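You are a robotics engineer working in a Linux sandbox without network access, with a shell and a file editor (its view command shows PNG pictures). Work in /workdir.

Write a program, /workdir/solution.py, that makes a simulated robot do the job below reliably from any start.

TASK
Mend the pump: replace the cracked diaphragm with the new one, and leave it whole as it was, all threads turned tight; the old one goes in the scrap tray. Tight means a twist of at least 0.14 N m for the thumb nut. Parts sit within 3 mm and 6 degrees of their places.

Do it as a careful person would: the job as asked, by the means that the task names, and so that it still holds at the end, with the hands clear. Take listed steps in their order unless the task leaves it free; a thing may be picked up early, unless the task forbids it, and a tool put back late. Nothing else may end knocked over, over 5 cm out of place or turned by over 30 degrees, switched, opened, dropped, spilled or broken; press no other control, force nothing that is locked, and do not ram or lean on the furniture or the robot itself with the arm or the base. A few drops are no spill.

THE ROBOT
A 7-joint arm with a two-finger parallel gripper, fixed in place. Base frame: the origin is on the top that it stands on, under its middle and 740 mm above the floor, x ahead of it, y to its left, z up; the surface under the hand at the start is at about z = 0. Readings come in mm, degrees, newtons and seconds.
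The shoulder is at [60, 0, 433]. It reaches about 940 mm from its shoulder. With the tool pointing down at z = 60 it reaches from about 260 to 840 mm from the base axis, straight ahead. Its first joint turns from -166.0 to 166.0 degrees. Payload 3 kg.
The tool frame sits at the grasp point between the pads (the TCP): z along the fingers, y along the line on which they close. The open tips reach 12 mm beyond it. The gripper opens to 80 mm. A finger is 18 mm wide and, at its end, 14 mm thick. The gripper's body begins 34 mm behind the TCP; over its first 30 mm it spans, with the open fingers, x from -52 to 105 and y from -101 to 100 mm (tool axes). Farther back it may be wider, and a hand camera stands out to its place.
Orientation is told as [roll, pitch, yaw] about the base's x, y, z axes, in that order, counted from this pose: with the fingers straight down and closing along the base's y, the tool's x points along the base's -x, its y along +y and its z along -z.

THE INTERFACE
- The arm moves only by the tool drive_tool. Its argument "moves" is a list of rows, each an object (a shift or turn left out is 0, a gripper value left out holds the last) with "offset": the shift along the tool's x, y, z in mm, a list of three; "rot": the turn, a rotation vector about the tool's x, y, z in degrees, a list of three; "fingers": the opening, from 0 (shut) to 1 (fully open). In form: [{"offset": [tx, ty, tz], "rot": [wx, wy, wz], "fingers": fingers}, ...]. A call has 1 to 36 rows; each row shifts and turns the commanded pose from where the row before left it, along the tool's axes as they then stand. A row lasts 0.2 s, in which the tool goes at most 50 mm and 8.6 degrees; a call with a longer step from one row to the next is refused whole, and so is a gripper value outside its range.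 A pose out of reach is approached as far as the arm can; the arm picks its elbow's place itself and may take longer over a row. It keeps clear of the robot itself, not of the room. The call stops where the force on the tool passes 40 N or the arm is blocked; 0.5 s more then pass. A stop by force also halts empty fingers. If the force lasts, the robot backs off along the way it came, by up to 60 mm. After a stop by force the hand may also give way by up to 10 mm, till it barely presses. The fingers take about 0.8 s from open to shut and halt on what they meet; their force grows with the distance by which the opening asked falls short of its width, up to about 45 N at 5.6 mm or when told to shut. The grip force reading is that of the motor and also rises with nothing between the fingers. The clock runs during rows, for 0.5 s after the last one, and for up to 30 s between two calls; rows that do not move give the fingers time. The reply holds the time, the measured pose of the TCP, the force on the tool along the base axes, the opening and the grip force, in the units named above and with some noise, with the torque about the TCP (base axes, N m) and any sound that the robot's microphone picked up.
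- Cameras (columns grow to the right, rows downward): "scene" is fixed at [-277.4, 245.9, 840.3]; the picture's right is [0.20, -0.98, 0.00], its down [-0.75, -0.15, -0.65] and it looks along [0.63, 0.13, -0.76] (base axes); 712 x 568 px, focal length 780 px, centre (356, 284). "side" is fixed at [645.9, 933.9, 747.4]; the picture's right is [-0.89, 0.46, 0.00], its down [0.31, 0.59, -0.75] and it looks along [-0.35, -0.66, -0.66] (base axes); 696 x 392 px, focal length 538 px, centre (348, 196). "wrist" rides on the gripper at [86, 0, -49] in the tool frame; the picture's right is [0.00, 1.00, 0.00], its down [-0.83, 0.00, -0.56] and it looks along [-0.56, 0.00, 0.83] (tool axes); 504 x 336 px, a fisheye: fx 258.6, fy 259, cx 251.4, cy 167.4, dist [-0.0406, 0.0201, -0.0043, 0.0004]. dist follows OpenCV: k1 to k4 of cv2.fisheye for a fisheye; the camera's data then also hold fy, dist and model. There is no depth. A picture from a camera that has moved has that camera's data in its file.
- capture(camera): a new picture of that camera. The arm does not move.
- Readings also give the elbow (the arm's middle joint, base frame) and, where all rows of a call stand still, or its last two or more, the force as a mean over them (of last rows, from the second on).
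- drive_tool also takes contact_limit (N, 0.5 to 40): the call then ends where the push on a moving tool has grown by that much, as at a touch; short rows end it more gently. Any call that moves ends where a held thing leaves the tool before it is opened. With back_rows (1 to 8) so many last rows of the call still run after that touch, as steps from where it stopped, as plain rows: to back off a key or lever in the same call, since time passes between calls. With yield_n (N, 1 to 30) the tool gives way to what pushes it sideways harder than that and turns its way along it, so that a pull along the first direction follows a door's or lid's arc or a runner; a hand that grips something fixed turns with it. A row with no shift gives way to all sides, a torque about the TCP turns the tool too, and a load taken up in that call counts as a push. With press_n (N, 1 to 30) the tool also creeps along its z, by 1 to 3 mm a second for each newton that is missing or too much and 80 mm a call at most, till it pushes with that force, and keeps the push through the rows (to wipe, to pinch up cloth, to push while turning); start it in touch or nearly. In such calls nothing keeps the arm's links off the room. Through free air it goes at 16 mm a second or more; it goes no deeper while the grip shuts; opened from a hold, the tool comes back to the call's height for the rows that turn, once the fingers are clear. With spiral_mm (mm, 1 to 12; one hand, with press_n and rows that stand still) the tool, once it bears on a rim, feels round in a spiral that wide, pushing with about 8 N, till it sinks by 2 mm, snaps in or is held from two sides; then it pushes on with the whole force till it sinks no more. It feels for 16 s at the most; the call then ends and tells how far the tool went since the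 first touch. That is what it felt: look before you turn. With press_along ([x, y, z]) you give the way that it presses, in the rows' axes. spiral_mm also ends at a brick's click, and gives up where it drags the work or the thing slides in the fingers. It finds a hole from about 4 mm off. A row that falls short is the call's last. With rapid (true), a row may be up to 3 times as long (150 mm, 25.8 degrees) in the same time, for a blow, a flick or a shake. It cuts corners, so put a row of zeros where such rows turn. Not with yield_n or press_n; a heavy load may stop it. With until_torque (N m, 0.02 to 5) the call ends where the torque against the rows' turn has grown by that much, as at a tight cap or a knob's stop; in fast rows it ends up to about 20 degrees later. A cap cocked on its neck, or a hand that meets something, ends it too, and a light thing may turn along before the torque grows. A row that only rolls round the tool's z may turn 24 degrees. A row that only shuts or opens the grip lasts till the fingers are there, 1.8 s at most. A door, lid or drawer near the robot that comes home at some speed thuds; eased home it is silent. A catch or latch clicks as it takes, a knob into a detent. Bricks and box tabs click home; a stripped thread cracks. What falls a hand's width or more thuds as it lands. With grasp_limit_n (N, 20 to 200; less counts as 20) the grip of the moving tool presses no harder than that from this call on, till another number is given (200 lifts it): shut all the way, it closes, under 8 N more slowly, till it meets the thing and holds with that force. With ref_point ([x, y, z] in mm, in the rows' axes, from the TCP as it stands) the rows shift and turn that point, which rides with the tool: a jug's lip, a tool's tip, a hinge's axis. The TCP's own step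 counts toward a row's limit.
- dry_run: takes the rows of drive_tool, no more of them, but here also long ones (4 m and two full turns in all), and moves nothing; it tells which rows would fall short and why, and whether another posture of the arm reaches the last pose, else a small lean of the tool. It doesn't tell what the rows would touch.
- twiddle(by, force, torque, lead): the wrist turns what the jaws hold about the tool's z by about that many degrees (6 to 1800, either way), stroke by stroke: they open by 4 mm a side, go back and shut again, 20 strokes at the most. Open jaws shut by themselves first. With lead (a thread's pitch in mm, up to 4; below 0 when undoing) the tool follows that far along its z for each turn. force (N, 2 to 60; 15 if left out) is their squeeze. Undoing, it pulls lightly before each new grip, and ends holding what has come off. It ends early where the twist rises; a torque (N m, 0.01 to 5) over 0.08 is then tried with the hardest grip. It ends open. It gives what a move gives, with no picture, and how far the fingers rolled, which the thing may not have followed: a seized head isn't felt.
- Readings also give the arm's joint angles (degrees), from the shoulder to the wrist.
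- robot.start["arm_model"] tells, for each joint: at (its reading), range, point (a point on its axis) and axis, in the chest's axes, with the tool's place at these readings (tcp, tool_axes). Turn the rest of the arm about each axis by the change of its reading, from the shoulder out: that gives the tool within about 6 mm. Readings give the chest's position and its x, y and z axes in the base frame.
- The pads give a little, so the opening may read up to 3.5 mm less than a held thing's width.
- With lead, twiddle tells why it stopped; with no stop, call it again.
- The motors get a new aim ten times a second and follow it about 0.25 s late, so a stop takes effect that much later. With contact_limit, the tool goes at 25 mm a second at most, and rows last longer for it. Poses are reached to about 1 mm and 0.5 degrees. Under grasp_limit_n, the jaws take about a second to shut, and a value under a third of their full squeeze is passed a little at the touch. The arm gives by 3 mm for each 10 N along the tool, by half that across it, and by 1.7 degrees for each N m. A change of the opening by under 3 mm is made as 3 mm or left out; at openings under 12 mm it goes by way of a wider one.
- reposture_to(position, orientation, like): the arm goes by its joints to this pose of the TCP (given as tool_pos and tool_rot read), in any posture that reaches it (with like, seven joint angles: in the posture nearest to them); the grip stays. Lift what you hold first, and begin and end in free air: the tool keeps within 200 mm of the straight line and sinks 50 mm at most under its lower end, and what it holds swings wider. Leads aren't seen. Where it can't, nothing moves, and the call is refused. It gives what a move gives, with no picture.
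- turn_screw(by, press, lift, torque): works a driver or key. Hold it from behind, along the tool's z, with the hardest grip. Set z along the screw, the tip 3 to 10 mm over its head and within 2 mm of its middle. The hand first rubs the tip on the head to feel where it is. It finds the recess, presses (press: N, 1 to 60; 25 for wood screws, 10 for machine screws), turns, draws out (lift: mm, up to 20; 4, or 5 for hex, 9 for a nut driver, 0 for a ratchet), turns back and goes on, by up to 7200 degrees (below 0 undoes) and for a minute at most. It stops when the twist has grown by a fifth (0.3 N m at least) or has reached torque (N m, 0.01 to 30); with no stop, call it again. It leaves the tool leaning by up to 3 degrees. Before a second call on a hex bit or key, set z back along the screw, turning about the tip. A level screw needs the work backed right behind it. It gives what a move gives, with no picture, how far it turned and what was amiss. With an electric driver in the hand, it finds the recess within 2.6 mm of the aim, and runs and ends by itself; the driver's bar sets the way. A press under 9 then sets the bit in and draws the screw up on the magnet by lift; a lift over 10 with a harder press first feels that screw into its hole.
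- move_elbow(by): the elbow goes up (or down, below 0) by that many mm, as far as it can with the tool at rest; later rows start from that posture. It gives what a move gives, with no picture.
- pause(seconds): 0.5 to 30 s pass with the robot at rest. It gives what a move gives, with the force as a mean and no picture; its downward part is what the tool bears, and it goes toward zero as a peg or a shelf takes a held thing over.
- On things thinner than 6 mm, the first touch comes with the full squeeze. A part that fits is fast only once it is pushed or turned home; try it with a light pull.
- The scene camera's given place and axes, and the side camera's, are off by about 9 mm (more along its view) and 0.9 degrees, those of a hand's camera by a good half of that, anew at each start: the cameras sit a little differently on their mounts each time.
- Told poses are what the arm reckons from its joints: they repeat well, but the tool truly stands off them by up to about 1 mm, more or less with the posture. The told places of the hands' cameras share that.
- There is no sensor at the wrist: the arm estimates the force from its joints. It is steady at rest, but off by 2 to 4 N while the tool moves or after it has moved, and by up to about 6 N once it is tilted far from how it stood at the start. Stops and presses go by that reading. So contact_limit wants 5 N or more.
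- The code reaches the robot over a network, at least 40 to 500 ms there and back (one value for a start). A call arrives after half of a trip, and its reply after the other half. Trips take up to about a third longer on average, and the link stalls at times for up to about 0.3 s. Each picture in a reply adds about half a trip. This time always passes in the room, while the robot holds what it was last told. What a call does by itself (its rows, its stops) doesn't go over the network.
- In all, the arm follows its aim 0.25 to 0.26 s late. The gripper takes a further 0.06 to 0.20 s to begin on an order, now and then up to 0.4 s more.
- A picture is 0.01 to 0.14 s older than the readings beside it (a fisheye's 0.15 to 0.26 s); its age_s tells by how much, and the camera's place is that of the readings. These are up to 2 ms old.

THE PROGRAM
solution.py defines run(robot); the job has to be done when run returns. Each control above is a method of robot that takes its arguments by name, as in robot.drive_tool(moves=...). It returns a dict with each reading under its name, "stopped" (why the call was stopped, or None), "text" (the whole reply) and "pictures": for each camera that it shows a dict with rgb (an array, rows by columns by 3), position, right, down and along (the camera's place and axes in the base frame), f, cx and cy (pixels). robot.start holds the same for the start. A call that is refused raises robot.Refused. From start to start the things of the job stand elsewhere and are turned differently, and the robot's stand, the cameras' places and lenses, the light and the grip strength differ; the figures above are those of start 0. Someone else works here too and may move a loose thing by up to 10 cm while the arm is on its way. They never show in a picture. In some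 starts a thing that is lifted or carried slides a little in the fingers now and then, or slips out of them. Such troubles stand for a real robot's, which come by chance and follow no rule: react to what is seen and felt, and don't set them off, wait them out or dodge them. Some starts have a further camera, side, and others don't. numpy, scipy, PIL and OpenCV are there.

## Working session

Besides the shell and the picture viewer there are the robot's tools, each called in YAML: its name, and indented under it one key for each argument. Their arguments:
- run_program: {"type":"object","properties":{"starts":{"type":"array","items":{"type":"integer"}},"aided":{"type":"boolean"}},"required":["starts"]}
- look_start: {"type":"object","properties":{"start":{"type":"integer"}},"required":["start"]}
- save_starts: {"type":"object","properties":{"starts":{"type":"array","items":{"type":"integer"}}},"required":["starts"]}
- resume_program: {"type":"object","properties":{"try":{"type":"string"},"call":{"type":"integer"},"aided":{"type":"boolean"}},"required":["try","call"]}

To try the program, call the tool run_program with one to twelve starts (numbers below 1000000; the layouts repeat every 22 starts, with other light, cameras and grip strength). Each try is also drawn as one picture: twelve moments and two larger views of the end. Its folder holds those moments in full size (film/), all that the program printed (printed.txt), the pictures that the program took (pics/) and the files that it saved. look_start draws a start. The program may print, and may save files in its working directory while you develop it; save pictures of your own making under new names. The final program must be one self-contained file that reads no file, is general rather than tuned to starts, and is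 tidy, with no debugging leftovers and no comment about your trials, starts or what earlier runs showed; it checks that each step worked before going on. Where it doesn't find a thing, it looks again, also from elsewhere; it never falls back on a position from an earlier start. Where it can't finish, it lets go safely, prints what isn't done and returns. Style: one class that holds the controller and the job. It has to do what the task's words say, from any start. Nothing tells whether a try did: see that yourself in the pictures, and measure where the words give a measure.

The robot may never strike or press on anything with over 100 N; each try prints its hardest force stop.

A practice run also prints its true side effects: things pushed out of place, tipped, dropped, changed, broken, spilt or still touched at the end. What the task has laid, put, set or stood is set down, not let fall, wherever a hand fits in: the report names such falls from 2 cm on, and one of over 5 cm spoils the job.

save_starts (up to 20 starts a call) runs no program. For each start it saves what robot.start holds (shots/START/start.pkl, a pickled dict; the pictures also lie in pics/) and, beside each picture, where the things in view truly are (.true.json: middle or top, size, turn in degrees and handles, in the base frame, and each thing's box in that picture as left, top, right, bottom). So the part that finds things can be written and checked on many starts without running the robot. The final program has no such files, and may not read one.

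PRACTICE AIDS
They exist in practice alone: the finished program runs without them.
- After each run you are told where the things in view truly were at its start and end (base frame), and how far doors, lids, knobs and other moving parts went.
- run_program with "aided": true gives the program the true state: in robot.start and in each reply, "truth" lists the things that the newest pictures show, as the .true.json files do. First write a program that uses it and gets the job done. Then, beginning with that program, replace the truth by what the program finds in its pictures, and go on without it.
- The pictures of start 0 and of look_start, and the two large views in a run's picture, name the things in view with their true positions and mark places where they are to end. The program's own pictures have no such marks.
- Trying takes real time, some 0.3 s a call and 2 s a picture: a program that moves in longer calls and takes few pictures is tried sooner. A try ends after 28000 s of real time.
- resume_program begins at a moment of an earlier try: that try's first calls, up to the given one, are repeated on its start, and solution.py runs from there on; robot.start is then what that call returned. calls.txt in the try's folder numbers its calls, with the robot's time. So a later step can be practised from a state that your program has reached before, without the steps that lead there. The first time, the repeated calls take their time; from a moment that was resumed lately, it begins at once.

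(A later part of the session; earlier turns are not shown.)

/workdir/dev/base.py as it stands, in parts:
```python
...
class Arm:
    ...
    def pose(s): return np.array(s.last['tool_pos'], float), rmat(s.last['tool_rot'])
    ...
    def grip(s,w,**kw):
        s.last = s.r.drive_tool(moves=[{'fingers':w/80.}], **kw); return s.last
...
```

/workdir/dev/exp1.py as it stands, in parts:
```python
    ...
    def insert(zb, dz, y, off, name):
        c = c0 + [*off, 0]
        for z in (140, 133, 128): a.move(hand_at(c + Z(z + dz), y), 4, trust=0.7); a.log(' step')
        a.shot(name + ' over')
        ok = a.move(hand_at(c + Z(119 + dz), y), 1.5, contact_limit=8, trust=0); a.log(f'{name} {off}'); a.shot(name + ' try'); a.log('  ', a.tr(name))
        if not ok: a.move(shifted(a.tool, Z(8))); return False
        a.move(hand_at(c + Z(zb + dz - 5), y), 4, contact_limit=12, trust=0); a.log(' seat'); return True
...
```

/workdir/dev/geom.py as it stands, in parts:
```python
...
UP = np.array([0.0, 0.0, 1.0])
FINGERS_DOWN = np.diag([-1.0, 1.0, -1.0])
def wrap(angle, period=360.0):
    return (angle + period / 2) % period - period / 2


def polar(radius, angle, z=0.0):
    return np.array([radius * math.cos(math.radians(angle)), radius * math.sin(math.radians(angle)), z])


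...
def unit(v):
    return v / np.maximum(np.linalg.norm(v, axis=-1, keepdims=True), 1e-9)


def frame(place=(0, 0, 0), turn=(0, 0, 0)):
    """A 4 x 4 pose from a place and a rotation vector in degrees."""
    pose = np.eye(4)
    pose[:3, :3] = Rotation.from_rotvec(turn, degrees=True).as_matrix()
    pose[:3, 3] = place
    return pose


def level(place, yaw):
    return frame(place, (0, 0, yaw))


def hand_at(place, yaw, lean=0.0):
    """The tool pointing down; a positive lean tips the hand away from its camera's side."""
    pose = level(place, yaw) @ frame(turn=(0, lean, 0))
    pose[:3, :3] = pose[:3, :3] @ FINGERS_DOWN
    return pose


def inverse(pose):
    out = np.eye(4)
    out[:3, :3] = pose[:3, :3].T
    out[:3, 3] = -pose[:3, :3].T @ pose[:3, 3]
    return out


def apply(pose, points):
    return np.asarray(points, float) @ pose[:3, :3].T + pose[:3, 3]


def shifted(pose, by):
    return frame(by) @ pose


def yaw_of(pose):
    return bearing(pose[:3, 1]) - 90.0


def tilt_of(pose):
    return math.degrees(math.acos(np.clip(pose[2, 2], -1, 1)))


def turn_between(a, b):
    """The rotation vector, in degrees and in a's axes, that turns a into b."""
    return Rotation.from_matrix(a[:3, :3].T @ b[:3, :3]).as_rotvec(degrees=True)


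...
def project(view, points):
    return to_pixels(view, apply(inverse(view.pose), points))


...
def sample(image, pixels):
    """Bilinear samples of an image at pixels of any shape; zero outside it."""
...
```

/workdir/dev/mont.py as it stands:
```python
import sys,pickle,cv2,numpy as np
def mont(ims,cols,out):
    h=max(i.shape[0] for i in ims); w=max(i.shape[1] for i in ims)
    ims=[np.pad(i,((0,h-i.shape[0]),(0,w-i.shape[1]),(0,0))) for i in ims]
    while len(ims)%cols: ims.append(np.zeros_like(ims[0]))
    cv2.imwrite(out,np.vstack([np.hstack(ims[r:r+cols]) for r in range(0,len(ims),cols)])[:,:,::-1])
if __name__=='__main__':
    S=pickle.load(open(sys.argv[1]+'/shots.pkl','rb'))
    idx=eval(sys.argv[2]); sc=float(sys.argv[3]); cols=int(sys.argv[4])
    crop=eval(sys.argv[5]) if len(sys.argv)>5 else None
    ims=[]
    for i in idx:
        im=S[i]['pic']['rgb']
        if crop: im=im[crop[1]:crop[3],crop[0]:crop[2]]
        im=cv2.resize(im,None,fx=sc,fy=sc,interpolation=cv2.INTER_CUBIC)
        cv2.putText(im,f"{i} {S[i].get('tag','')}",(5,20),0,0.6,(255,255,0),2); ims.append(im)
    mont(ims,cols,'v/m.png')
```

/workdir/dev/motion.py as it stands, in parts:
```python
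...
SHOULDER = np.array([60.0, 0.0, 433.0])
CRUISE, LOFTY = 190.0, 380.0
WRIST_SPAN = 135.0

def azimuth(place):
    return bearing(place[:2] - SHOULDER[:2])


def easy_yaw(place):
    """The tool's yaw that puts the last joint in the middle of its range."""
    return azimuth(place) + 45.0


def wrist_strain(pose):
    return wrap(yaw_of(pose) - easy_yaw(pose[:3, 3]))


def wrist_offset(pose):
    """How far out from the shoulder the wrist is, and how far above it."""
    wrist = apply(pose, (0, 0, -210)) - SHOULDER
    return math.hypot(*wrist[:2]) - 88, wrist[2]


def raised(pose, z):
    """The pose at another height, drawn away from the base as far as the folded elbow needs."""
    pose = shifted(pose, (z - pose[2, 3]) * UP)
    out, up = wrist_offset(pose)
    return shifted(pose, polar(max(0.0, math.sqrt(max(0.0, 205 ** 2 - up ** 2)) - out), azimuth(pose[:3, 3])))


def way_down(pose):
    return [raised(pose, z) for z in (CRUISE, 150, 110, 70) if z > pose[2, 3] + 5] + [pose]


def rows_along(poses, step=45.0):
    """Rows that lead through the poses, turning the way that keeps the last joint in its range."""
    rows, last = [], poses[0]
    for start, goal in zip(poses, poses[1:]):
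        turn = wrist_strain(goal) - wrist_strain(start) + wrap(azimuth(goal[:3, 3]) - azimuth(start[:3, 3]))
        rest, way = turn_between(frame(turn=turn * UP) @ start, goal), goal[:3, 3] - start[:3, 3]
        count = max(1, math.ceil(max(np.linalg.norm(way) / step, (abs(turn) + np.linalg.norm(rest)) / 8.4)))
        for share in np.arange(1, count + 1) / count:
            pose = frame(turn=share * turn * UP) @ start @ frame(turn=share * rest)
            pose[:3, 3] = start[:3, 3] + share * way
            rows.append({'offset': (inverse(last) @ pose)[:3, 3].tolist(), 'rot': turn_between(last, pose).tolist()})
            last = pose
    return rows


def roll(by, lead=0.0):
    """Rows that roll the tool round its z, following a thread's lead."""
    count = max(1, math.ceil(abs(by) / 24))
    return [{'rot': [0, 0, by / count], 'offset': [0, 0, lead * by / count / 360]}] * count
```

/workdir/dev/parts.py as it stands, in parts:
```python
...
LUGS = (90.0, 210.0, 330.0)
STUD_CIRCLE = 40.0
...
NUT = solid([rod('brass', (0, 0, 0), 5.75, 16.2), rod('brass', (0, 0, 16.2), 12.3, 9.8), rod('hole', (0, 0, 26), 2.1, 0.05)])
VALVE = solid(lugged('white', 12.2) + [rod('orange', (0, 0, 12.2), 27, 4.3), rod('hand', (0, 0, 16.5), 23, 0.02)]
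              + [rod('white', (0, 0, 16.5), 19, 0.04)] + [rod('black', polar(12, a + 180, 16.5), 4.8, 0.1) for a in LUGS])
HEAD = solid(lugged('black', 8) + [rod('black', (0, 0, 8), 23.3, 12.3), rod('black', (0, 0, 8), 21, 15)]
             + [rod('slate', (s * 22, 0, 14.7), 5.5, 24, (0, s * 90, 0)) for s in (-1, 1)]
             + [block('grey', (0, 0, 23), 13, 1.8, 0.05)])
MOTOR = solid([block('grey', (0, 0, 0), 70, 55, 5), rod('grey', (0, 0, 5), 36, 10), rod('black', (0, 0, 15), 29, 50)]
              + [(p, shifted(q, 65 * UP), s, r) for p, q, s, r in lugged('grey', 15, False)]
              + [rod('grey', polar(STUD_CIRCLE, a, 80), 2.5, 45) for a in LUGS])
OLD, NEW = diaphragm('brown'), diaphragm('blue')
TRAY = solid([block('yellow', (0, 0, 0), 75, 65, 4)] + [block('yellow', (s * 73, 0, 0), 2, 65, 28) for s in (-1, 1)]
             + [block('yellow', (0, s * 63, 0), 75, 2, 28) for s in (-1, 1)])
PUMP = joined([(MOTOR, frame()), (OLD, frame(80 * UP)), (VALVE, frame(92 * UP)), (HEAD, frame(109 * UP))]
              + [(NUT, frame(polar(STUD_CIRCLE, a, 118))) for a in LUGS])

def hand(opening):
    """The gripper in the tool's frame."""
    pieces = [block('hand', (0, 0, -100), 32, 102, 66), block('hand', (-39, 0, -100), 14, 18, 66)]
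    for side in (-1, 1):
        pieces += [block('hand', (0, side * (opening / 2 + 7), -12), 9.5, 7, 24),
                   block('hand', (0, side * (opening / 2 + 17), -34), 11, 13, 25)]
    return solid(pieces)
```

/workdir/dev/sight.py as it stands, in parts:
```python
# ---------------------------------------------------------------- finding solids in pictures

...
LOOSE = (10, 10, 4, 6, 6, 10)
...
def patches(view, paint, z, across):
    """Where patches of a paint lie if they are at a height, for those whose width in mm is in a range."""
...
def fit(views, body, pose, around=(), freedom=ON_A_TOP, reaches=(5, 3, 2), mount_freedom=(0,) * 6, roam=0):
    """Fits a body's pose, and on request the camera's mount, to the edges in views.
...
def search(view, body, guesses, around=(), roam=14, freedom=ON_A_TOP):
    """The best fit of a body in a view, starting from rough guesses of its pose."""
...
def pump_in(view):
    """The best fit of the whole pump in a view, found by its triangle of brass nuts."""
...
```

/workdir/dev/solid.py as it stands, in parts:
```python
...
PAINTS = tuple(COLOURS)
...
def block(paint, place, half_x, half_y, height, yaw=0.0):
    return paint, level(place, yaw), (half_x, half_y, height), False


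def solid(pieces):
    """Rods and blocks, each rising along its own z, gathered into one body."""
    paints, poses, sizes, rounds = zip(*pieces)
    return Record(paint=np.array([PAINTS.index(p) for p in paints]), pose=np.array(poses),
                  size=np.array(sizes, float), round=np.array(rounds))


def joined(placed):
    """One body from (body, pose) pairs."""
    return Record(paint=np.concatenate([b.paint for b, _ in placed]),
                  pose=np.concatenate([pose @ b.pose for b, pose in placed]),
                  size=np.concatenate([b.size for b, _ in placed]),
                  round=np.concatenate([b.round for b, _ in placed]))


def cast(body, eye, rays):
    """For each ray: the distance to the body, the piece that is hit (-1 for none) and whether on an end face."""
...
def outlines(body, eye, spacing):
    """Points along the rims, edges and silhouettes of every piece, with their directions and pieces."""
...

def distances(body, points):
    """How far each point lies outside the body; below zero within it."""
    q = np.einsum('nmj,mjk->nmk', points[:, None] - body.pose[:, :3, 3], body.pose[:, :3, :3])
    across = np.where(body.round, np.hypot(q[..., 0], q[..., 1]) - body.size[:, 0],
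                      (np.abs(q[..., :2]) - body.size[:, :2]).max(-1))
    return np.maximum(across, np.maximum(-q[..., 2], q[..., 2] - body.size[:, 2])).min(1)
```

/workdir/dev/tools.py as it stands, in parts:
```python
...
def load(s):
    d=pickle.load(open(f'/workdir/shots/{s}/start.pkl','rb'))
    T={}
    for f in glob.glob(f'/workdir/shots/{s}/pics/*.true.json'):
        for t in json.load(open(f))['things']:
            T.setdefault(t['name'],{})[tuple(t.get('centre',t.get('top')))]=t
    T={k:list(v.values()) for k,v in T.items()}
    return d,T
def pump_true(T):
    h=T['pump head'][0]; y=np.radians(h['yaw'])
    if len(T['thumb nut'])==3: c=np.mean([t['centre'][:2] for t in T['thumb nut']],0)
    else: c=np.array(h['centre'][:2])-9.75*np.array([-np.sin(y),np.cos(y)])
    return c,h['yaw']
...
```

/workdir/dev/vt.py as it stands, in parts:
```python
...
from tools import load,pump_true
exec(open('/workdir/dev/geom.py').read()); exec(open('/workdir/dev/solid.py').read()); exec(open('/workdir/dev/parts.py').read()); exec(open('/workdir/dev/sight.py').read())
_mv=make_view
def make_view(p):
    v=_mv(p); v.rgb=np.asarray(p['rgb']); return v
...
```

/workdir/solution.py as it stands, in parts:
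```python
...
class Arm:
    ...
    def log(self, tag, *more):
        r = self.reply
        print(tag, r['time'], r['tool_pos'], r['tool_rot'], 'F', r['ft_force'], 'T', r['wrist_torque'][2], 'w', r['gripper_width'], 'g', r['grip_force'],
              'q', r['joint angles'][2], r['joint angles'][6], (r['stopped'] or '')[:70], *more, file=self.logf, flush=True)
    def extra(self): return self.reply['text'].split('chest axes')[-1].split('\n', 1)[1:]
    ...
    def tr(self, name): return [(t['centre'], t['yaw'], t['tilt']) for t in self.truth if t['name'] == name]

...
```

run_program:
  starts: [0,1,6,8,14,16,18,20]
  aided: true

```text
start 0: the program ran to its end; ended at 78 s after 148 calls; force stops 0; side effects: none; picture: runs/013_start0/film.png
truly, at the start (base frame, mm): new diaphragm middle [294.0, 318.0, 6.0], turned -97.0 degrees; valve plate middle [406.0, 371.0, 100.0], turned -135.0 degrees; seal ring middle [400.0, 378.0, 107.0], turned -135.0 degrees; pump head middle [406.0, 371.0, 121.0], turned -135.0 degrees; thumb nut middle [428.0, 350.0, 131.0], turned -135.0 degrees; thumb nut middle [410.0, 417.0, 131.0], turned -135.0 degrees; thumb nut middle [361.0, 368.0, 131.0], turned -135.0 degrees; cracked diaphragm middle [406.0, 371.0, 86.0], turned -135.0 degrees; scrap top [223.0, 131.0, 4.0], turned -132.0 degrees
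truly, at the end (base frame, mm): new diaphragm middle [294.0, 318.0, 6.0], turned -97.0 degrees; valve plate middle [406.0, 371.0, 100.0], turned -135.0 degrees; seal ring middle [400.0, 378.0, 107.0], turned -135.0 degrees; pump head middle [406.0, 371.0, 121.0], turned -135.0 degrees; thumb nut middle [428.0, 350.0, 131.0], turned -135.0 degrees; thumb nut middle [410.0, 417.0, 131.0], turned -135.0 degrees; thumb nut middle [361.0, 368.0, 131.0], turned -135.0 degrees; cracked diaphragm middle [406.0, 371.0, 86.0], turned -135.0 degrees; scrap top [223.0, 131.0, 4.0], turned -132.0 degrees; leaflet middle [609.0, 254.0, 133.0], turned -137.0 degrees; scrap tray middle [223.0, 131.0, 14.0], turned -132.0 degrees

start 1: the program ran to its end; ended at 22 s after 13 calls; force stops 0; side effects: none; picture: runs/013_start1/film.png
truly, at the start (base frame, mm): new diaphragm middle [337.0, 339.0, 6.0], turned 178.0 degrees; valve plate middle [230.0, 406.0, 100.0], turned 45.0 degrees; seal ring middle [237.0, 400.0, 107.0], turned 45.0 degrees; pump head middle [230.0, 406.0, 121.0], turned 45.0 degrees; thumb nut middle [209.0, 428.0, 131.0], turned 45.0 degrees; thumb nut middle [226.0, 361.0, 131.0], turned 45.0 degrees; thumb nut middle [275.0, 410.0, 131.0], turned 45.0 degrees; cracked diaphragm middle [230.0, 406.0, 86.0], turned 45.0 degrees; scrap top [414.0, 647.0, 4.0], turned 48.0 degrees
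truly, at the end (base frame, mm): new diaphragm middle [337.0, 339.0, 6.0], turned 178.0 degrees; valve plate middle [230.0, 406.0, 100.0], turned 45.0 degrees; seal ring middle [237.0, 400.0, 107.0], turned 45.0 degrees; pump head middle [230.0, 406.0, 121.0], turned 45.0 degrees; thumb nut middle [209.0, 428.0, 131.0], turned 45.0 degrees; thumb nut middle [226.0, 361.0, 131.0], turned 45.0 degrees; thumb nut middle [275.0, 410.0, 131.0], turned 45.0 degrees; cracked diaphragm middle [230.0, 406.0, 86.0], turned 45.0 degrees; scrap top [414.0, 647.0, 4.0], turned 48.0 degrees; leaflet middle [89.0, 525.0, 133.0], turned 44.0 degrees; scrap tray middle [414.0, 647.0, 14.0], turned 48.0 degrees

start 6: the program ran to its end; ended at 23 s after 13 calls; force stops 0; side effects: none; picture: runs/013_start6/film.png
truly, at the start (base frame, mm): new diaphragm middle [436.0, 197.0, 6.0], turned -125.0 degrees; valve plate middle [350.0, 125.0, 100.0], turned 0.0 degrees; seal ring middle [350.0, 115.0, 107.0], turned 0.0 degrees; pump head middle [350.0, 125.0, 121.0], turned 0.0 degrees; thumb nut middle [350.0, 155.0, 131.0], turned 0.0 degrees; thumb nut middle [315.0, 95.0, 131.0], turned 0.0 degrees; thumb nut middle [385.0, 95.0, 131.0], turned 0.0 degrees; cracked diaphragm middle [350.0, 125.0, 86.0], turned 0.0 degrees; scrap top [650.0, 165.0, 4.0], turned 3.0 degrees; leaflet middle [363.0, 445.0, 133.0], turned 4.0 degrees
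truly, at the end (base frame, mm): new diaphragm middle [436.0, 197.0, 6.0], turned -125.0 degrees; valve plate middle [350.0, 125.0, 100.0], turned 0.0 degrees; seal ring middle [350.0, 115.0, 107.0], turned 0.0 degrees; pump head middle [350.0, 125.0, 121.0], turned 0.0 degrees; thumb nut middle [350.0, 155.0, 131.0], turned 0.0 degrees; thumb nut middle [315.0, 95.0, 131.0], turned 0.0 degrees; thumb nut middle [385.0, 95.0, 131.0], turned 0.0 degrees; cracked diaphragm middle [350.0, 125.0, 86.0], turned 0.0 degrees; scrap top [650.0, 165.0, 4.0], turned 3.0 degrees; leaflet middle [363.0, 445.0, 133.0], turned 4.0 degrees; scrap tray middle [650.0, 165.0, 14.0], turned 3.0 degrees

start 8: the program ran to its end; ended at 53 s after 148 calls; force stops 0; side effects: none; picture: runs/013_start8/film.png
truly, at the start (base frame, mm): new diaphragm middle [394.0, 364.0, 6.0], turned 79.0 degrees; valve plate middle [336.0, 442.0, 100.0], turned -135.0 degrees; seal ring middle [329.0, 449.0, 107.0], turned -135.0 degrees; pump head middle [336.0, 442.0, 121.0], turned -135.0 degrees; thumb nut middle [357.0, 421.0, 131.0], turned -135.0 degrees; thumb nut middle [339.0, 488.0, 131.0], turned -135.0 degrees; thumb nut middle [290.0, 439.0, 131.0], turned -135.0 degrees; cracked diaphragm middle [336.0, 442.0, 86.0], turned -135.0 degrees; scrap top [152.0, 201.0, 4.0], turned -132.0 degrees
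truly, at the end (base frame, mm): new diaphragm middle [394.0, 364.0, 6.0], turned 79.0 degrees; valve plate middle [336.0, 442.0, 100.0], turned -135.0 degrees; seal ring middle [329.0, 449.0, 107.0], turned -135.0 degrees; pump head middle [336.0, 442.0, 121.0], turned -135.0 degrees; thumb nut middle [357.0, 421.0, 131.0], turned -135.0 degrees; thumb nut middle [339.0, 488.0, 131.0], turned -135.0 degrees; thumb nut middle [290.0, 439.0, 131.0], turned -135.0 degrees; cracked diaphragm middle [336.0, 442.0, 86.0], turned -135.0 degrees; scrap top [152.0, 201.0, 4.0], turned -132.0 degrees; leaflet middle [563.0, 216.0, 133.0], turned -133.0 degrees; scrap tray middle [152.0, 201.0, 14.0], turned -132.0 degrees

start 14: the program ran to its end; ended at 24 s after 13 calls; force stops 0; side effects: none; picture: runs/013_start14/film.png
truly, at the start (base frame, mm): new diaphragm middle [517.0, 205.0, 6.0], turned 17.0 degrees; valve plate middle [477.0, 301.0, 100.0], turned -135.0 degrees; seal ring middle [470.0, 308.0, 107.0], turned -135.0 degrees; pump head middle [477.0, 301.0, 121.0], turned -135.0 degrees; thumb nut middle [499.0, 279.0, 131.0], turned -135.0 degrees; thumb nut middle [481.0, 346.0, 131.0], turned -135.0 degrees; thumb nut middle [432.0, 297.0, 131.0], turned -135.0 degrees; cracked diaphragm middle [477.0, 301.0, 86.0], turned -135.0 degrees; scrap top [293.0, 60.0, 4.0], turned -132.0 degrees; leaflet middle [633.0, 45.0, 133.0], turned -138.0 degrees; filter carton middle [382.0, -318.0, 45.0], turned -139.0 degrees; scrap tray middle [293.0, 60.0, 14.0], turned -132.0 degrees
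truly, at the end (base frame, mm): new diaphragm middle [517.0, 205.0, 6.0], turned 17.0 degrees; valve plate middle [477.0, 301.0, 100.0], turned -135.0 degrees; seal ring middle [470.0, 308.0, 107.0], turned -135.0 degrees; pump head middle [477.0, 301.0, 121.0], turned -135.0 degrees; thumb nut middle [499.0, 279.0, 131.0], turned -135.0 degrees; thumb nut middle [481.0, 346.0, 131.0], turned -135.0 degrees; thumb nut middle [432.0, 297.0, 131.0], turned -135.0 degrees; cracked diaphragm middle [477.0, 301.0, 86.0], turned -135.0 degrees; scrap top [293.0, 60.0, 4.0], turned -132.0 degrees; leaflet middle [633.0, 45.0, 133.0], turned -138.0 degrees; scrap tray middle [293.0, 60.0, 14.0], turned -132.0 degrees

start 16: the program ran to its end; ended at 23 s after 13 calls; force stops 0; side effects: none; picture: runs/013_start16/film.png
truly, at the start (base frame, mm): new diaphragm middle [295.0, -125.0, 6.0], turned 108.0 degrees; valve plate middle [450.0, -75.0, 100.0], turned 0.0 degrees; pump head middle [450.0, -75.0, 121.0], turned 0.0 degrees; thumb nut middle [450.0, -45.0, 131.0], turned 0.0 degrees; thumb nut middle [415.0, -105.0, 131.0], turned 0.0 degrees; thumb nut middle [485.0, -105.0, 131.0], turned 0.0 degrees; cracked diaphragm middle [450.0, -75.0, 86.0], turned 0.0 degrees; scrap top [750.0, -35.0, 4.0], turned 3.0 degrees
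truly, at the end (base frame, mm): new diaphragm middle [295.0, -125.0, 6.0], turned 108.0 degrees; valve plate middle [450.0, -75.0, 100.0], turned 0.0 degrees; pump head middle [450.0, -75.0, 121.0], turned 0.0 degrees; thumb nut middle [450.0, -45.0, 131.0], turned 0.0 degrees; thumb nut middle [415.0, -105.0, 131.0], turned 0.0 degrees; thumb nut middle [485.0, -105.0, 131.0], turned 0.0 degrees; cracked diaphragm middle [450.0, -75.0, 86.0], turned 0.0 degrees; scrap top [750.0, -35.0, 4.0], turned 3.0 degrees; leaflet middle [458.0, 230.0, 133.0], turned -2.0 degrees; scrap tray middle [750.0, -35.0, 14.0], turned 3.0 degrees

start 18: the program ran to its end; ended at 22 s after 13 calls; force stops 0; side effects: none; picture: runs/013_start18/film.png
truly, at the start (base frame, mm): new diaphragm middle [362.0, 259.0, 6.0], turned 116.0 degrees; valve plate middle [230.0, 336.0, 100.0], turned 45.0 degrees; seal ring middle [237.0, 329.0, 107.0], turned 45.0 degrees; pump head middle [230.0, 336.0, 121.0], turned 45.0 degrees; thumb nut middle [209.0, 357.0, 131.0], turned 45.0 degrees; thumb nut middle [226.0, 290.0, 131.0], turned 45.0 degrees; thumb nut middle [275.0, 339.0, 131.0], turned 45.0 degrees; cracked diaphragm middle [230.0, 336.0, 86.0], turned 45.0 degrees; scrap top [414.0, 576.0, 4.0], turned 48.0 degrees; leaflet middle [62.0, 575.0, 133.0], turned 54.0 degrees
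truly, at the end (base frame, mm): new diaphragm middle [362.0, 259.0, 6.0], turned 116.0 degrees; valve plate middle [230.0, 336.0, 100.0], turned 45.0 degrees; seal ring middle [237.0, 329.0, 107.0], turned 45.0 degrees; pump head middle [230.0, 336.0, 121.0], turned 45.0 degrees; thumb nut middle [209.0, 357.0, 131.0], turned 45.0 degrees; thumb nut middle [226.0, 290.0, 131.0], turned 45.0 degrees; thumb nut middle [275.0, 339.0, 131.0], turned 45.0 degrees; cracked diaphragm middle [230.0, 336.0, 86.0], turned 45.0 degrees; scrap top [414.0, 576.0, 4.0], turned 48.0 degrees; leaflet middle [62.0, 575.0, 133.0], turned 54.0 degrees; scrap tray middle [414.0, 576.0, 14.0], turned 48.0 degrees

start 20: the program ran to its end; ended at 11 s after 13 calls; force stops 0; side effects: none; picture: runs/013_start20/film.png
truly, at the start (base frame, mm): new diaphragm middle [12.0, 347.0, 6.0], turned 13.0 degrees; valve plate middle [75.0, 500.0, 100.0], turned 90.0 degrees; seal ring middle [85.0, 500.0, 107.0], turned 90.0 degrees; pump head middle [75.0, 500.0, 121.0], turned 90.0 degrees; thumb nut middle [45.0, 500.0, 131.0], turned 90.0 degrees; thumb nut middle [105.0, 465.0, 131.0], turned 90.0 degrees; thumb nut middle [105.0, 535.0, 131.0], turned 90.0 degrees; cracked diaphragm middle [75.0, 500.0, 86.0], turned 90.0 degrees; scrap top [35.0, 800.0, 4.0], turned 93.0 degrees; leaflet middle [-222.0, 478.0, 133.0], turned 97.0 degrees
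truly, at the end (base frame, mm): new diaphragm middle [12.0, 347.0, 6.0], turned 13.0 degrees; valve plate middle [75.0, 500.0, 100.0], turned 90.0 degrees; seal ring middle [85.0, 500.0, 107.0], turned 90.0 degrees; pump head middle [75.0, 500.0, 121.0], turned 90.0 degrees; thumb nut middle [45.0, 500.0, 131.0], turned 90.0 degrees; thumb nut middle [105.0, 465.0, 131.0], turned 90.0 degrees; thumb nut middle [105.0, 535.0, 131.0], turned 90.0 degrees; cracked diaphragm middle [75.0, 500.0, 86.0], turned 90.0 degrees; scrap top [35.0, 800.0, 4.0], turned 93.0 degrees; leaflet middle [-222.0, 478.0, 133.0], turned 97.0 degrees
```

```bash
cd /workdir; for s in 0 8; do grep -E "^-?[0-9]+ " runs/013_start$s/log.txt | tr -d "'," | cut -c1-110; done; grep -hE '^[sn] ' runs/013_start{6,20}/log.txt | sed 's/ F .* q / q /'; cat > /tmp/t6.py <<'E'
import sys,time; sys.path.insert(0,'/workdir/dev')
from vt import *
ims=[]
for st in (0,1,6,8,14,16,18,20):
    S=pickle.load(open(f'/workdir/runs/013_start{st}/shots.pkl','rb')); V=[]
    for s in S:
        v=make_view(s['pic']); v.tool=np.eye(4); v.tool[:3,:3]=Rotation.from_euler('xyz',s['rot'],degrees=True).as_matrix()@FINGERS_DOWN; v.tool[:3,3]=s['pos']; v.hand=[(hand(s['w']),v.tool)]; V.append(v)
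    f=max((pump_in(v) for v in V[:3]),key=lambda f:f.score)
    fs=[fit(V,PUMP,f.pose@frame(turn=(0,0,k)),reaches=(8,5,3,2),mount_freedom=(6,6,10,1,1,1),roam=16) for k in (0,120,240)]
    f=max(fs,key=lambda f:f.score); d,T=load(st); c,psi=pump_true(T)
    print(st,[round(x.score,2) for x in fs],(f.pose[:2,3]-c).round(1),round(wrap(yaw_of(f.pose)-psi),2),f.mount[:3,3],turn_between(np.eye(4),f.mount))
    for v in V: v.pose=v.pose@f.mount
    pickle.dump((V,f.pose,T),open(f'/tmp/sv{st}.pkl','wb'))
    if st in (1,6,8):
        for v in V[:3]:
            g=np.arange(-400,400,2.); X,Y=np.meshgrid(g,-g); ims.append(sample(v.rgb,project(v,apply(f.pose,np.stack([X,Y,0*X],-1)))))
mont(ims,3,'/workdir/v/m.png')
E
python3 /tmp/t6.py
```

```text
0 0 [223. 131.  18.] 0 [body body body body body body OK OK jnt]
0 0 [223. 131.  22.] 12 [body body body body body body OK OK OK]
0 0 [223. 131.  26.] 24 [OK body OK OK body body OK OK OK]
-25 0 [240. 150.  18.] 0 [body body body OK body body OK OK OK]
-25 0 [240. 150.  22.] 12 [OK body OK OK body OK OK OK OK]
-25 0 [240. 150.  26.] 24 [OK OK OK OK OK OK OK OK OK]
-38 0 [248. 159.  18.] 0 [OK body body OK body OK OK OK OK]
-38 0 [248. 159.  22.] 12 [OK OK OK OK OK OK OK OK OK]
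-38 0 [248. 159.  26.] 24 [OK OK OK OK OK OK OK OK OK]
-30 18 [256. 141.  18.] 0 [OK body OK OK OK OK OK OK OK]
-30 18 [256. 141.  22.] 12 [OK OK OK OK OK OK OK OK OK]
-30 18 [256. 141.  26.] 24 [OK OK OK OK OK OK OK OK OK]
-30 -18 [230. 165.  18.] 0 [body body body body body body OK body OK]
-30 -18 [230. 165.  22.] 12 [body body body body body body OK OK OK]
-30 -18 [230. 165.  26.] 24 [OK OK OK OK body OK OK OK OK]
0 0 [152. 201.  18.] 0 [body body body jnt jnt jnt jnt body jnt]
0 0 [152. 201.  22.] 12 [body body body body body body body body jnt]
0 0 [152. 201.  26.] 24 [body body body body body body body body body]
-25 0 [169. 220.  18.] 0 [body body body body jnt jnt jnt jnt body]
-25 0 [169. 220.  22.] 12 [body body body body body body body body body]
-25 0 [169. 220.  26.] 24 [body body OK body body body body body body]
-38 0 [177. 229.  18.] 0 [body body body body jnt jnt jnt jnt body]
-38 0 [177. 229.  22.] 12 [body body body OK body body body body body]
-38 0 [177. 229.  26.] 24 [OK OK OK OK body body OK OK OK]
-30 18 [185. 211.  18.] 0 [body body body body jnt jnt jnt body body]
-30 18 [185. 211.  22.] 12 [body body body body body body body body body]
-30 18 [185. 211.  26.] 24 [OK body OK body body body OK body OK]
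-30 -18 [159. 235.  18.] 0 [body body body jnt jnt jnt jnt body jnt]
-30 -18 [159. 235.  22.] 12 [body body body body body body body body body]
-30 -18 [159. 235.  26.] 24 [body OK OK OK body body body OK body]
s 4.0 [351.2, 113.9, 379.6] [-0.2, -0.1, -53.9] q 13.2 67.2 
s 5.9 [351.1, 113.4, 379.6] [0.2, 0.1, 66.4] q -13.1 -37.1 
s 7.8 [351.3, 113.4, 379.6] [0.1, 0.0, -173.4] q -37.1 -140.4 
n 11.5 [386.5, 110.7, 190.6] [0.0, 0.0, -173.9] q -70.9 -166.5 
n 15.4 [333.6, 141.5, 190.2] [-0.1, -0.1, 66.4] q -46.3 -26.2 
n 19.4 [333.6, 81.3, 190.1] [-0.1, 0.0, -53.9] q -60.8 97.3 
s 3.1 [-39.2, 432.7, 389.2] [-0.1, 0.3, 5.8] q 115.9 -208.9 
s 4.2 [-40.8, 432.4, 389.3] [-0.1, 0.0, 5.8] q 115.9 -208.6 
s 5.3 [-41.5, 431.9, 389.2] [-0.1, 0.1, 6.4] q 115.9 -209.0 
n 7.8 [-42.2, 431.0, 389.1] [-0.1, 0.1, 6.3] q 115.9 -208.9 
n 8.9 [-42.5, 431.0, 389.1] [-0.1, -0.4, 6.3] q 115.8 -208.7 
n 10.0 [-41.3, 430.6, 385.6] [-0.1, -0.4, 6.3] q 115.4 -208.9 
0 [0.84, 0.72, 0.73] [-0.3 -0.9] -0.1 [-1.24  3.93 12.84] [-0.47  0.26 -0.1 ]
1 [0.8, 0.7, 0.7] [ 0.8 -0.2] -0.21 [-7.19 -0.02  5.32] [ 0.64 -0.06  0.08]
6 [0.79, 0.67, 0.67] [-0.1 -0.6] -0.18 [-4.79  4.43  0.1 ] [0.47 0.13 0.42]
8 [0.88, 0.76, 0.77] [ 0.5 -0. ] -0.19 [ 1.11 -1.61  2.12] [0.31 0.11 0.13]
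14 [0.81, 0.68, 0.69] [-0.9  0.7] 0.39 [-8.22  3.1  -2.56] [ 0.24  0.67 -0.79]
16 [0.86, 0.72, 0.72] [0.2 0.9] 0.16 [ 1.64 -4.05 -2.12] [0.12 0.27 0.07]
18 [0.85, 0.73, 0.73] [0.6 0.5] 0.4 [-2.28  1.28 -2.54] [-0.59  0.35 -0.22]
20 [0.79, 0.66, 0.68] [ 18.8 -82.7] -0.36 [-78.1    9.04   2.38] [-0.11  0.31  0.13]
```

View /workdir/v/m.png

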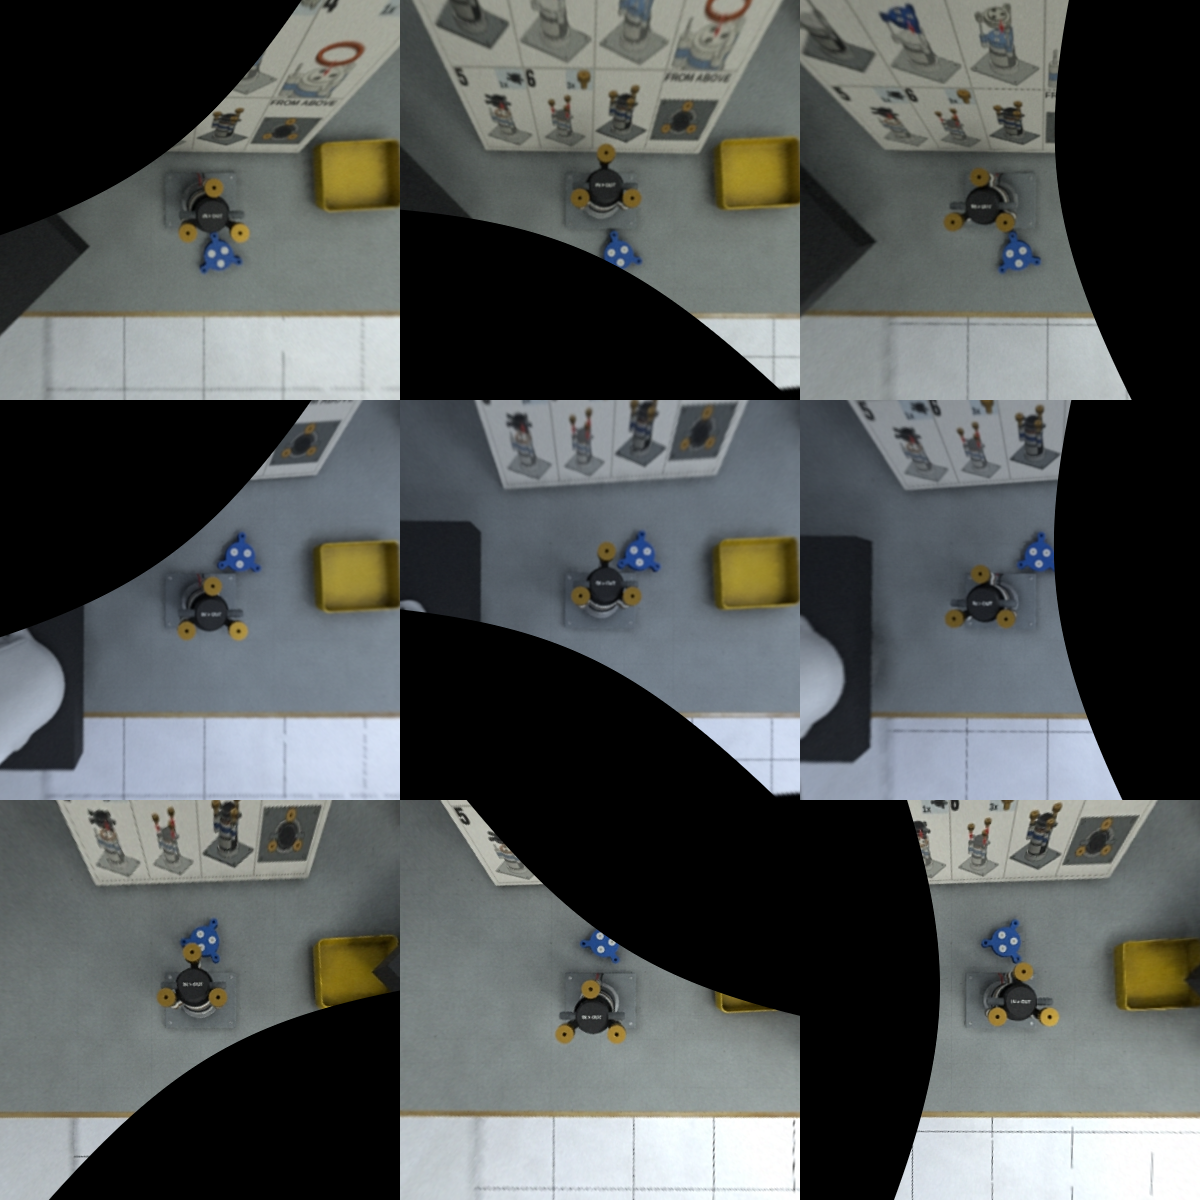

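```bash
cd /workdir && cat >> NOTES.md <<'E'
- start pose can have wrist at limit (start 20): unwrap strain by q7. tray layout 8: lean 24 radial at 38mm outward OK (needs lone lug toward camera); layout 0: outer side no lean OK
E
python3 - <<'E'
s=open('dev/motion.py').read()
a=s.index('def rows_along'); b=s.index('def roll')
s=s[:a]+'''def rows_along(poses, strain, step, swing=8.4):
    """Rows that lead through the poses, turning the way that keeps the last joint in its range."""
    rows, last = [], poses[0]
    strains = [strain + wrap(wrist_strain(last) - strain)] + [wrist_strain(pose) for pose in poses[1:]]
    for start, goal, turn in zip(poses, poses[1:], np.diff(strains)):
        turn += wrap(azimuth(goal[:3, 3]) - azimuth(start[:3, 3]))
        rest, way = turn_between(frame(turn=turn * UP) @ start, goal), goal[:3, 3] - start[:3, 3]
        count = max(1, math.ceil(max(np.linalg.norm(way) / step, (abs(turn) + np.linalg.norm(rest)) / swing)))
        for share in np.arange(1, count + 1) / count:
            pose = frame(turn=share * turn * UP) @ start @ frame(turn=share * rest)
            pose[:3, 3] = start[:3, 3] + share * way
            rows.append({'offset': (inverse(last) @ pose)[:3, 3].tolist(), 'rot': turn_between(last, pose).tolist()})
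            last = pose
    return rows


'''+s[b:]
s=s.replace("WRIST_SPAN = 135.0","WRIST_MIDDLE, WRIST_SPAN = -45.0, 136.0").replace("return azimuth(place) + 45.0","return azimuth(place) - WRIST_MIDDLE")
open('dev/motion.py','w').write(s)
s=open('dev/parts.py').read()
a=s.index('def hand(')
s=s[:a]+'''def hand(opening):
    """The gripper with its wrist and camera, in the tool's frame."""
    pieces = [block('hand', (0, 0, -100), 32, 102, 66), block('hand', (-39, 0, -100), 14, 18, 66),
              block('hand', (0, 0, -250), 46, 46, 150), block('hand', (87, 0, -66), 19, 15, 32),
              block('hand', (50, 0, -70), 19, 10, 16)]
    for side in (-1, 1):
        pieces += [block('hand', (0, side * (opening / 2 + 7), -12), 9, 7, 24),
                   block('hand', (0, side * (opening / 2 + 17), -34), 11, 13, 22)]
    return solid(pieces)


def thing(name, body, paint, height, across, **more):
    """A loose thing; paint and across tell the patch of colour that gives it away, repeat the turn that it looks alike in."""
    return Record(**{**dict(name=name, body=body, paint=paint, height=height, across=across, pose=None, repeat=120.0,
                            width=56.0, opening=70.0, grip=14.2, elbow_room=57.0, seat=None), **more})


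'''
open('dev/parts.py','w').write(s)
s=open('dev/solid.py').read()
s=s.replace('def distances(','''def skeleton(body):
    return outlines(body, 1e4 * UP, 7.0)[0]


def distances(''')
open('dev/solid.py','w').write(s)
E
cat >> dev/sight.py <<'E'
def bench_colours(view, points, around):
    """The colours at points of the bench, and which of the points the view shows."""
    eye = view.pose[:3, 3]
    flat = points.reshape(-1, 3)
    pixels = project(view, flat)
    shown = np.all((pixels > 2) & (pixels < 2 * view.centre - 2), axis=1)
    shown &= np.linalg.norm((pixels - view.centre) / view.focal, axis=1) < 1.0
    shown[shown] = cast(joined([*around, *view.hand]), eye, unit(flat[shown] - eye))[1] < 0
    return sample(view.colour, pixels).reshape(points.shape), shown.reshape(points.shape[:-1])


def free_bench(views, centre, around):
    """For each degree round a centre: how far plain bench goes, and how far off something tall stands."""
    cell, extent = 4.0, 440.0
    steps = np.arange(-extent, extent + 1, cell)
    points = centre + np.stack([*np.meshgrid(steps, steps), np.zeros((len(steps),) * 2)], -1)
    seen, plain, warm = (np.zeros(points.shape[:2], bool) for _ in range(3))
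    for view in views:
        colour, shown = bench_colours(view, points, around)
        shown = ndimage.binary_erosion(shown, iterations=3)
        rough = np.linalg.norm(np.gradient(cv2.GaussianBlur(colour, (0, 0), 0.8), axis=(0, 1)), axis=(0, 3)) > 0.014
        seen |= shown
        plain |= shown & ~rough & (colour[..., 0] > -0.26) & (np.abs(colour[..., 1:]).max(2) < 0.12)
        warm |= shown & (colour[..., 2] > 0.14)
    radii = np.arange(92.0, extent, cell / 2)
    rays = np.array([polar(1, a)[:2] for a in range(360)])[:, None] * radii[:, None]
    column, row = np.rint((rays + extent) / cell).astype(int).transpose(2, 0, 1)
    barred = (seen & ~plain)[row, column]
    first, each = np.where(barred.any(1), barred.argmax(1), len(radii) - 1), np.arange(360)
    low = ndimage.binary_dilation(warm, iterations=5)[row, column][each, first] | ~barred.any(1)
    return [ndimage.median_filter(limit, 7, mode='wrap') for limit in (radii[first], np.where(low, 1e3, radii[first]))]


def margin(limits, centre, points):
    """How far within such limits round a centre each point lies."""
    x, y = np.moveaxis(points[..., :2] - centre[:2], -1, 0)
    return limits[np.rint(np.degrees(np.arctan2(y, x))).astype(int) % 360] - np.hypot(x, y)


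def resting_poses(item, middle):
    """The ways in which a thing may lie on a top, with its middle over a point of that top."""
    lies = [(0, item.height / 2, item.repeat, 10)]
    if item.seat is not None:
        lies.append((180, item.height / 2, item.repeat, 10))
    if item.body is NUT:
        lies.append((90, item.width / 2, 360, 20))
    return [level(middle + rise * UP, yaw) @ frame(turn=(tip, 0, 0)) @ frame(-item.height / 2 * UP)
            for tip, rise, repeat, step in lies for yaw in np.arange(0, repeat, step)]


E
cat > dev/job.py <<'E'
# ---------------------------------------------------------------- the job

STUD_TIP, NUT_SEAT, NUT_START, TRAY_FLOOR = 125.0, 118.0, 122.6, 4.0
TURNING_HEIGHT, STROKE, PITCH, STROKES, TIGHT = 147.3, 264.0, 0.8, 8, 0.25
SURE, LIKELY = 0.75, 0.5
TRIES = 8


class PumpRepair:
    """Takes the pump apart, swaps its diaphragm and builds it up again."""

    def __init__(self, robot):
        self.robot = robot
        self.read(robot.start)
        self.aim, self.mount = self.tool, np.eye(4)
        self.pump = self.ground = self.walls = None
        self.held = self.grip = None
        self.taken_spots = []
        self.nuts = [thing('thumb nut', NUT, 'brass', 26, (14, 48), repeat=1.0, width=24.0, opening=42.0, grip=26.0,
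                           elbow_room=32.0, seat=NUT_SEAT) for _ in LUGS]
        self.head = thing('pump head', HEAD, 'black', 23, (35, 95), repeat=360.0, grip=13.5, seat=109.0)
        self.valve = thing('valve plate', VALVE, 'orange', 16.5, (18, 60), seat=92.0)
        self.old = thing('cracked diaphragm', OLD, 'brown', 12, (35, 90), seat=80.0)
        self.new = thing('new diaphragm', NEW, 'blue', 12, (35, 90), seat=80.0)
        self.tray = thing('scrap tray', TRAY, 'yellow', 28, (70, 230), repeat=180.0)
        self.things = [*self.nuts, self.head, self.valve, self.old, self.new, self.tray]

    # ------------------------------------------------------------ the arm

    def read(self, reply):
        self.reply = reply
        self.tool = frame(reply['tool_pos'])
        self.tool[:3, :3] = Rotation.from_euler('xyz', reply['tool_rot'], degrees=True).as_matrix() @ FINGERS_DOWN
        self.lift_force, self.width = reply['ft_force'][2], reply['gripper_width']
        self.joints = reply['joint angles']

    def drive(self, rows, trust=0.5, **options):
        """Runs rows and tells whether the tool arrived; trust is how far the reading corrects the reckoned aim."""
        for first in range(0, len(rows), 36):
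            batch = rows[first:first + 36]
            self.read(self.robot.drive_tool(moves=batch, **options))
            for row in batch:
                self.aim = self.aim @ frame(row.get('offset', (0, 0, 0)), row.get('rot', (0, 0, 0)))
            miss, twist = (inverse(self.aim) @ self.tool)[:3, 3], turn_between(self.aim, self.tool)
            if self.reply['stopped'] or np.linalg.norm(miss) > 6 or np.linalg.norm(twist) > 4:
                self.aim = self.tool
                return False
            self.aim = self.aim @ frame(trust * miss, trust * twist)
        return True

    def rows_to(self, poses, step=45.0, swing=8.4):
        return rows_along([self.aim, *poses], WRIST_MIDDLE - self.joints[6], step, swing)

    def move(self, *poses, step=45.0, **options):
        return self.drive(self.rows_to(poses, step) + [{}], **options)

    def feel(self, pose, force, step=4.0):
        """Moves slowly until the tool touches something; tells whether it got all the way without."""
        return self.drive(self.rows_to([pose], step), trust=0.0, contact_limit=force)

    def fingers(self, opening):
        self.drive([{'fingers': opening / 80}], trust=0.0)

    def way_to(self, pose):
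        above = [] if self.aim[2, 3] > CRUISE - 6 else way_down(self.aim)[-2::-1]
        return above + way_down(pose)

    def reachable(self, pose):
        return 'fall short' not in self.robot.dry_run(moves=self.rows_to(self.way_to(pose), 150, 40))['text']

    def rise(self):
        if self.aim[2, 3] < CRUISE - 6:
            self.move(*way_down(self.aim)[-2::-1])

    def unwind(self):
        """Goes up high and puts the elbow back over the line from the shoulder to the tool."""
        self.rise()
        place = (self.pump if self.pump is not None else self.aim)[:3, 3] * [1, 1, 0] + LOFTY * UP
        self.move(shifted(self.aim, place - self.aim[:3, 3]))
        like = [azimuth(place), 0, 0, self.joints[3], 0, self.joints[5], WRIST_MIDDLE]
        try:
            self.read(self.robot.reposture_to(position=place.tolist(), orientation=[0, 0, wrap(easy_yaw(place))], like=like))
            self.aim = self.tool
        except self.robot.Refused:
            pass

    def travel(self, pose):
        """Goes up, across and down to a pose; tells whether the hand got there with what it held."""
        if abs(self.joints[2]) > 100 and math.dist(pose[:2, 3], SHOULDER[:2]) > 300 and self.aim[2, 3] > CRUISE - 6:
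            self.unwind()
        for _ in range(2):
            arrived = self.move(*self.way_to(pose))
            if self.dropped():
                return False
            if arrived:
                return True
            if not self.reply['stopped']:
                self.unwind()
        return False

    def dropped(self):
        """Tells whether the held part has left the fingers, and notes about where it fell."""
        if self.held is None or self.width > 8:
            return False
        fallen = self.tool @ self.grip
        self.held.pose = level(fallen[:3, 3] * [1, 1, 0], yaw_of(fallen))
        self.held = None
        self.rise()
        return True

    # ------------------------------------------------------------ seeing

    def look(self):
        view = make_view(self.robot.capture(camera='wrist')['pictures']['wrist'])
        view.pose = view.pose @ self.mount
        view.hand = [(hand(self.width), self.tool)]
        return view

    def scene(self, but=None):
        """All that is known to stand on the bench, and what is in the hand."""
        placed = [(item.body, self.tool @ self.grip if item is self.held else item.pose)
                  for item in self.things if item is not but and item.pose is not None]
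        return [(MOTOR, self.pump), *placed]

    def look_round(self, place, z):
        """Three views from over a place, a third of a turn apart."""
        self.travel(hand_at((*place[:2], z), easy_yaw(place) - 120))
        views = [self.look()]
        for _ in range(2):
            self.drive(roll(-120) + [{}])
            views.append(self.look())
        return views

    def pump_sightings(self):
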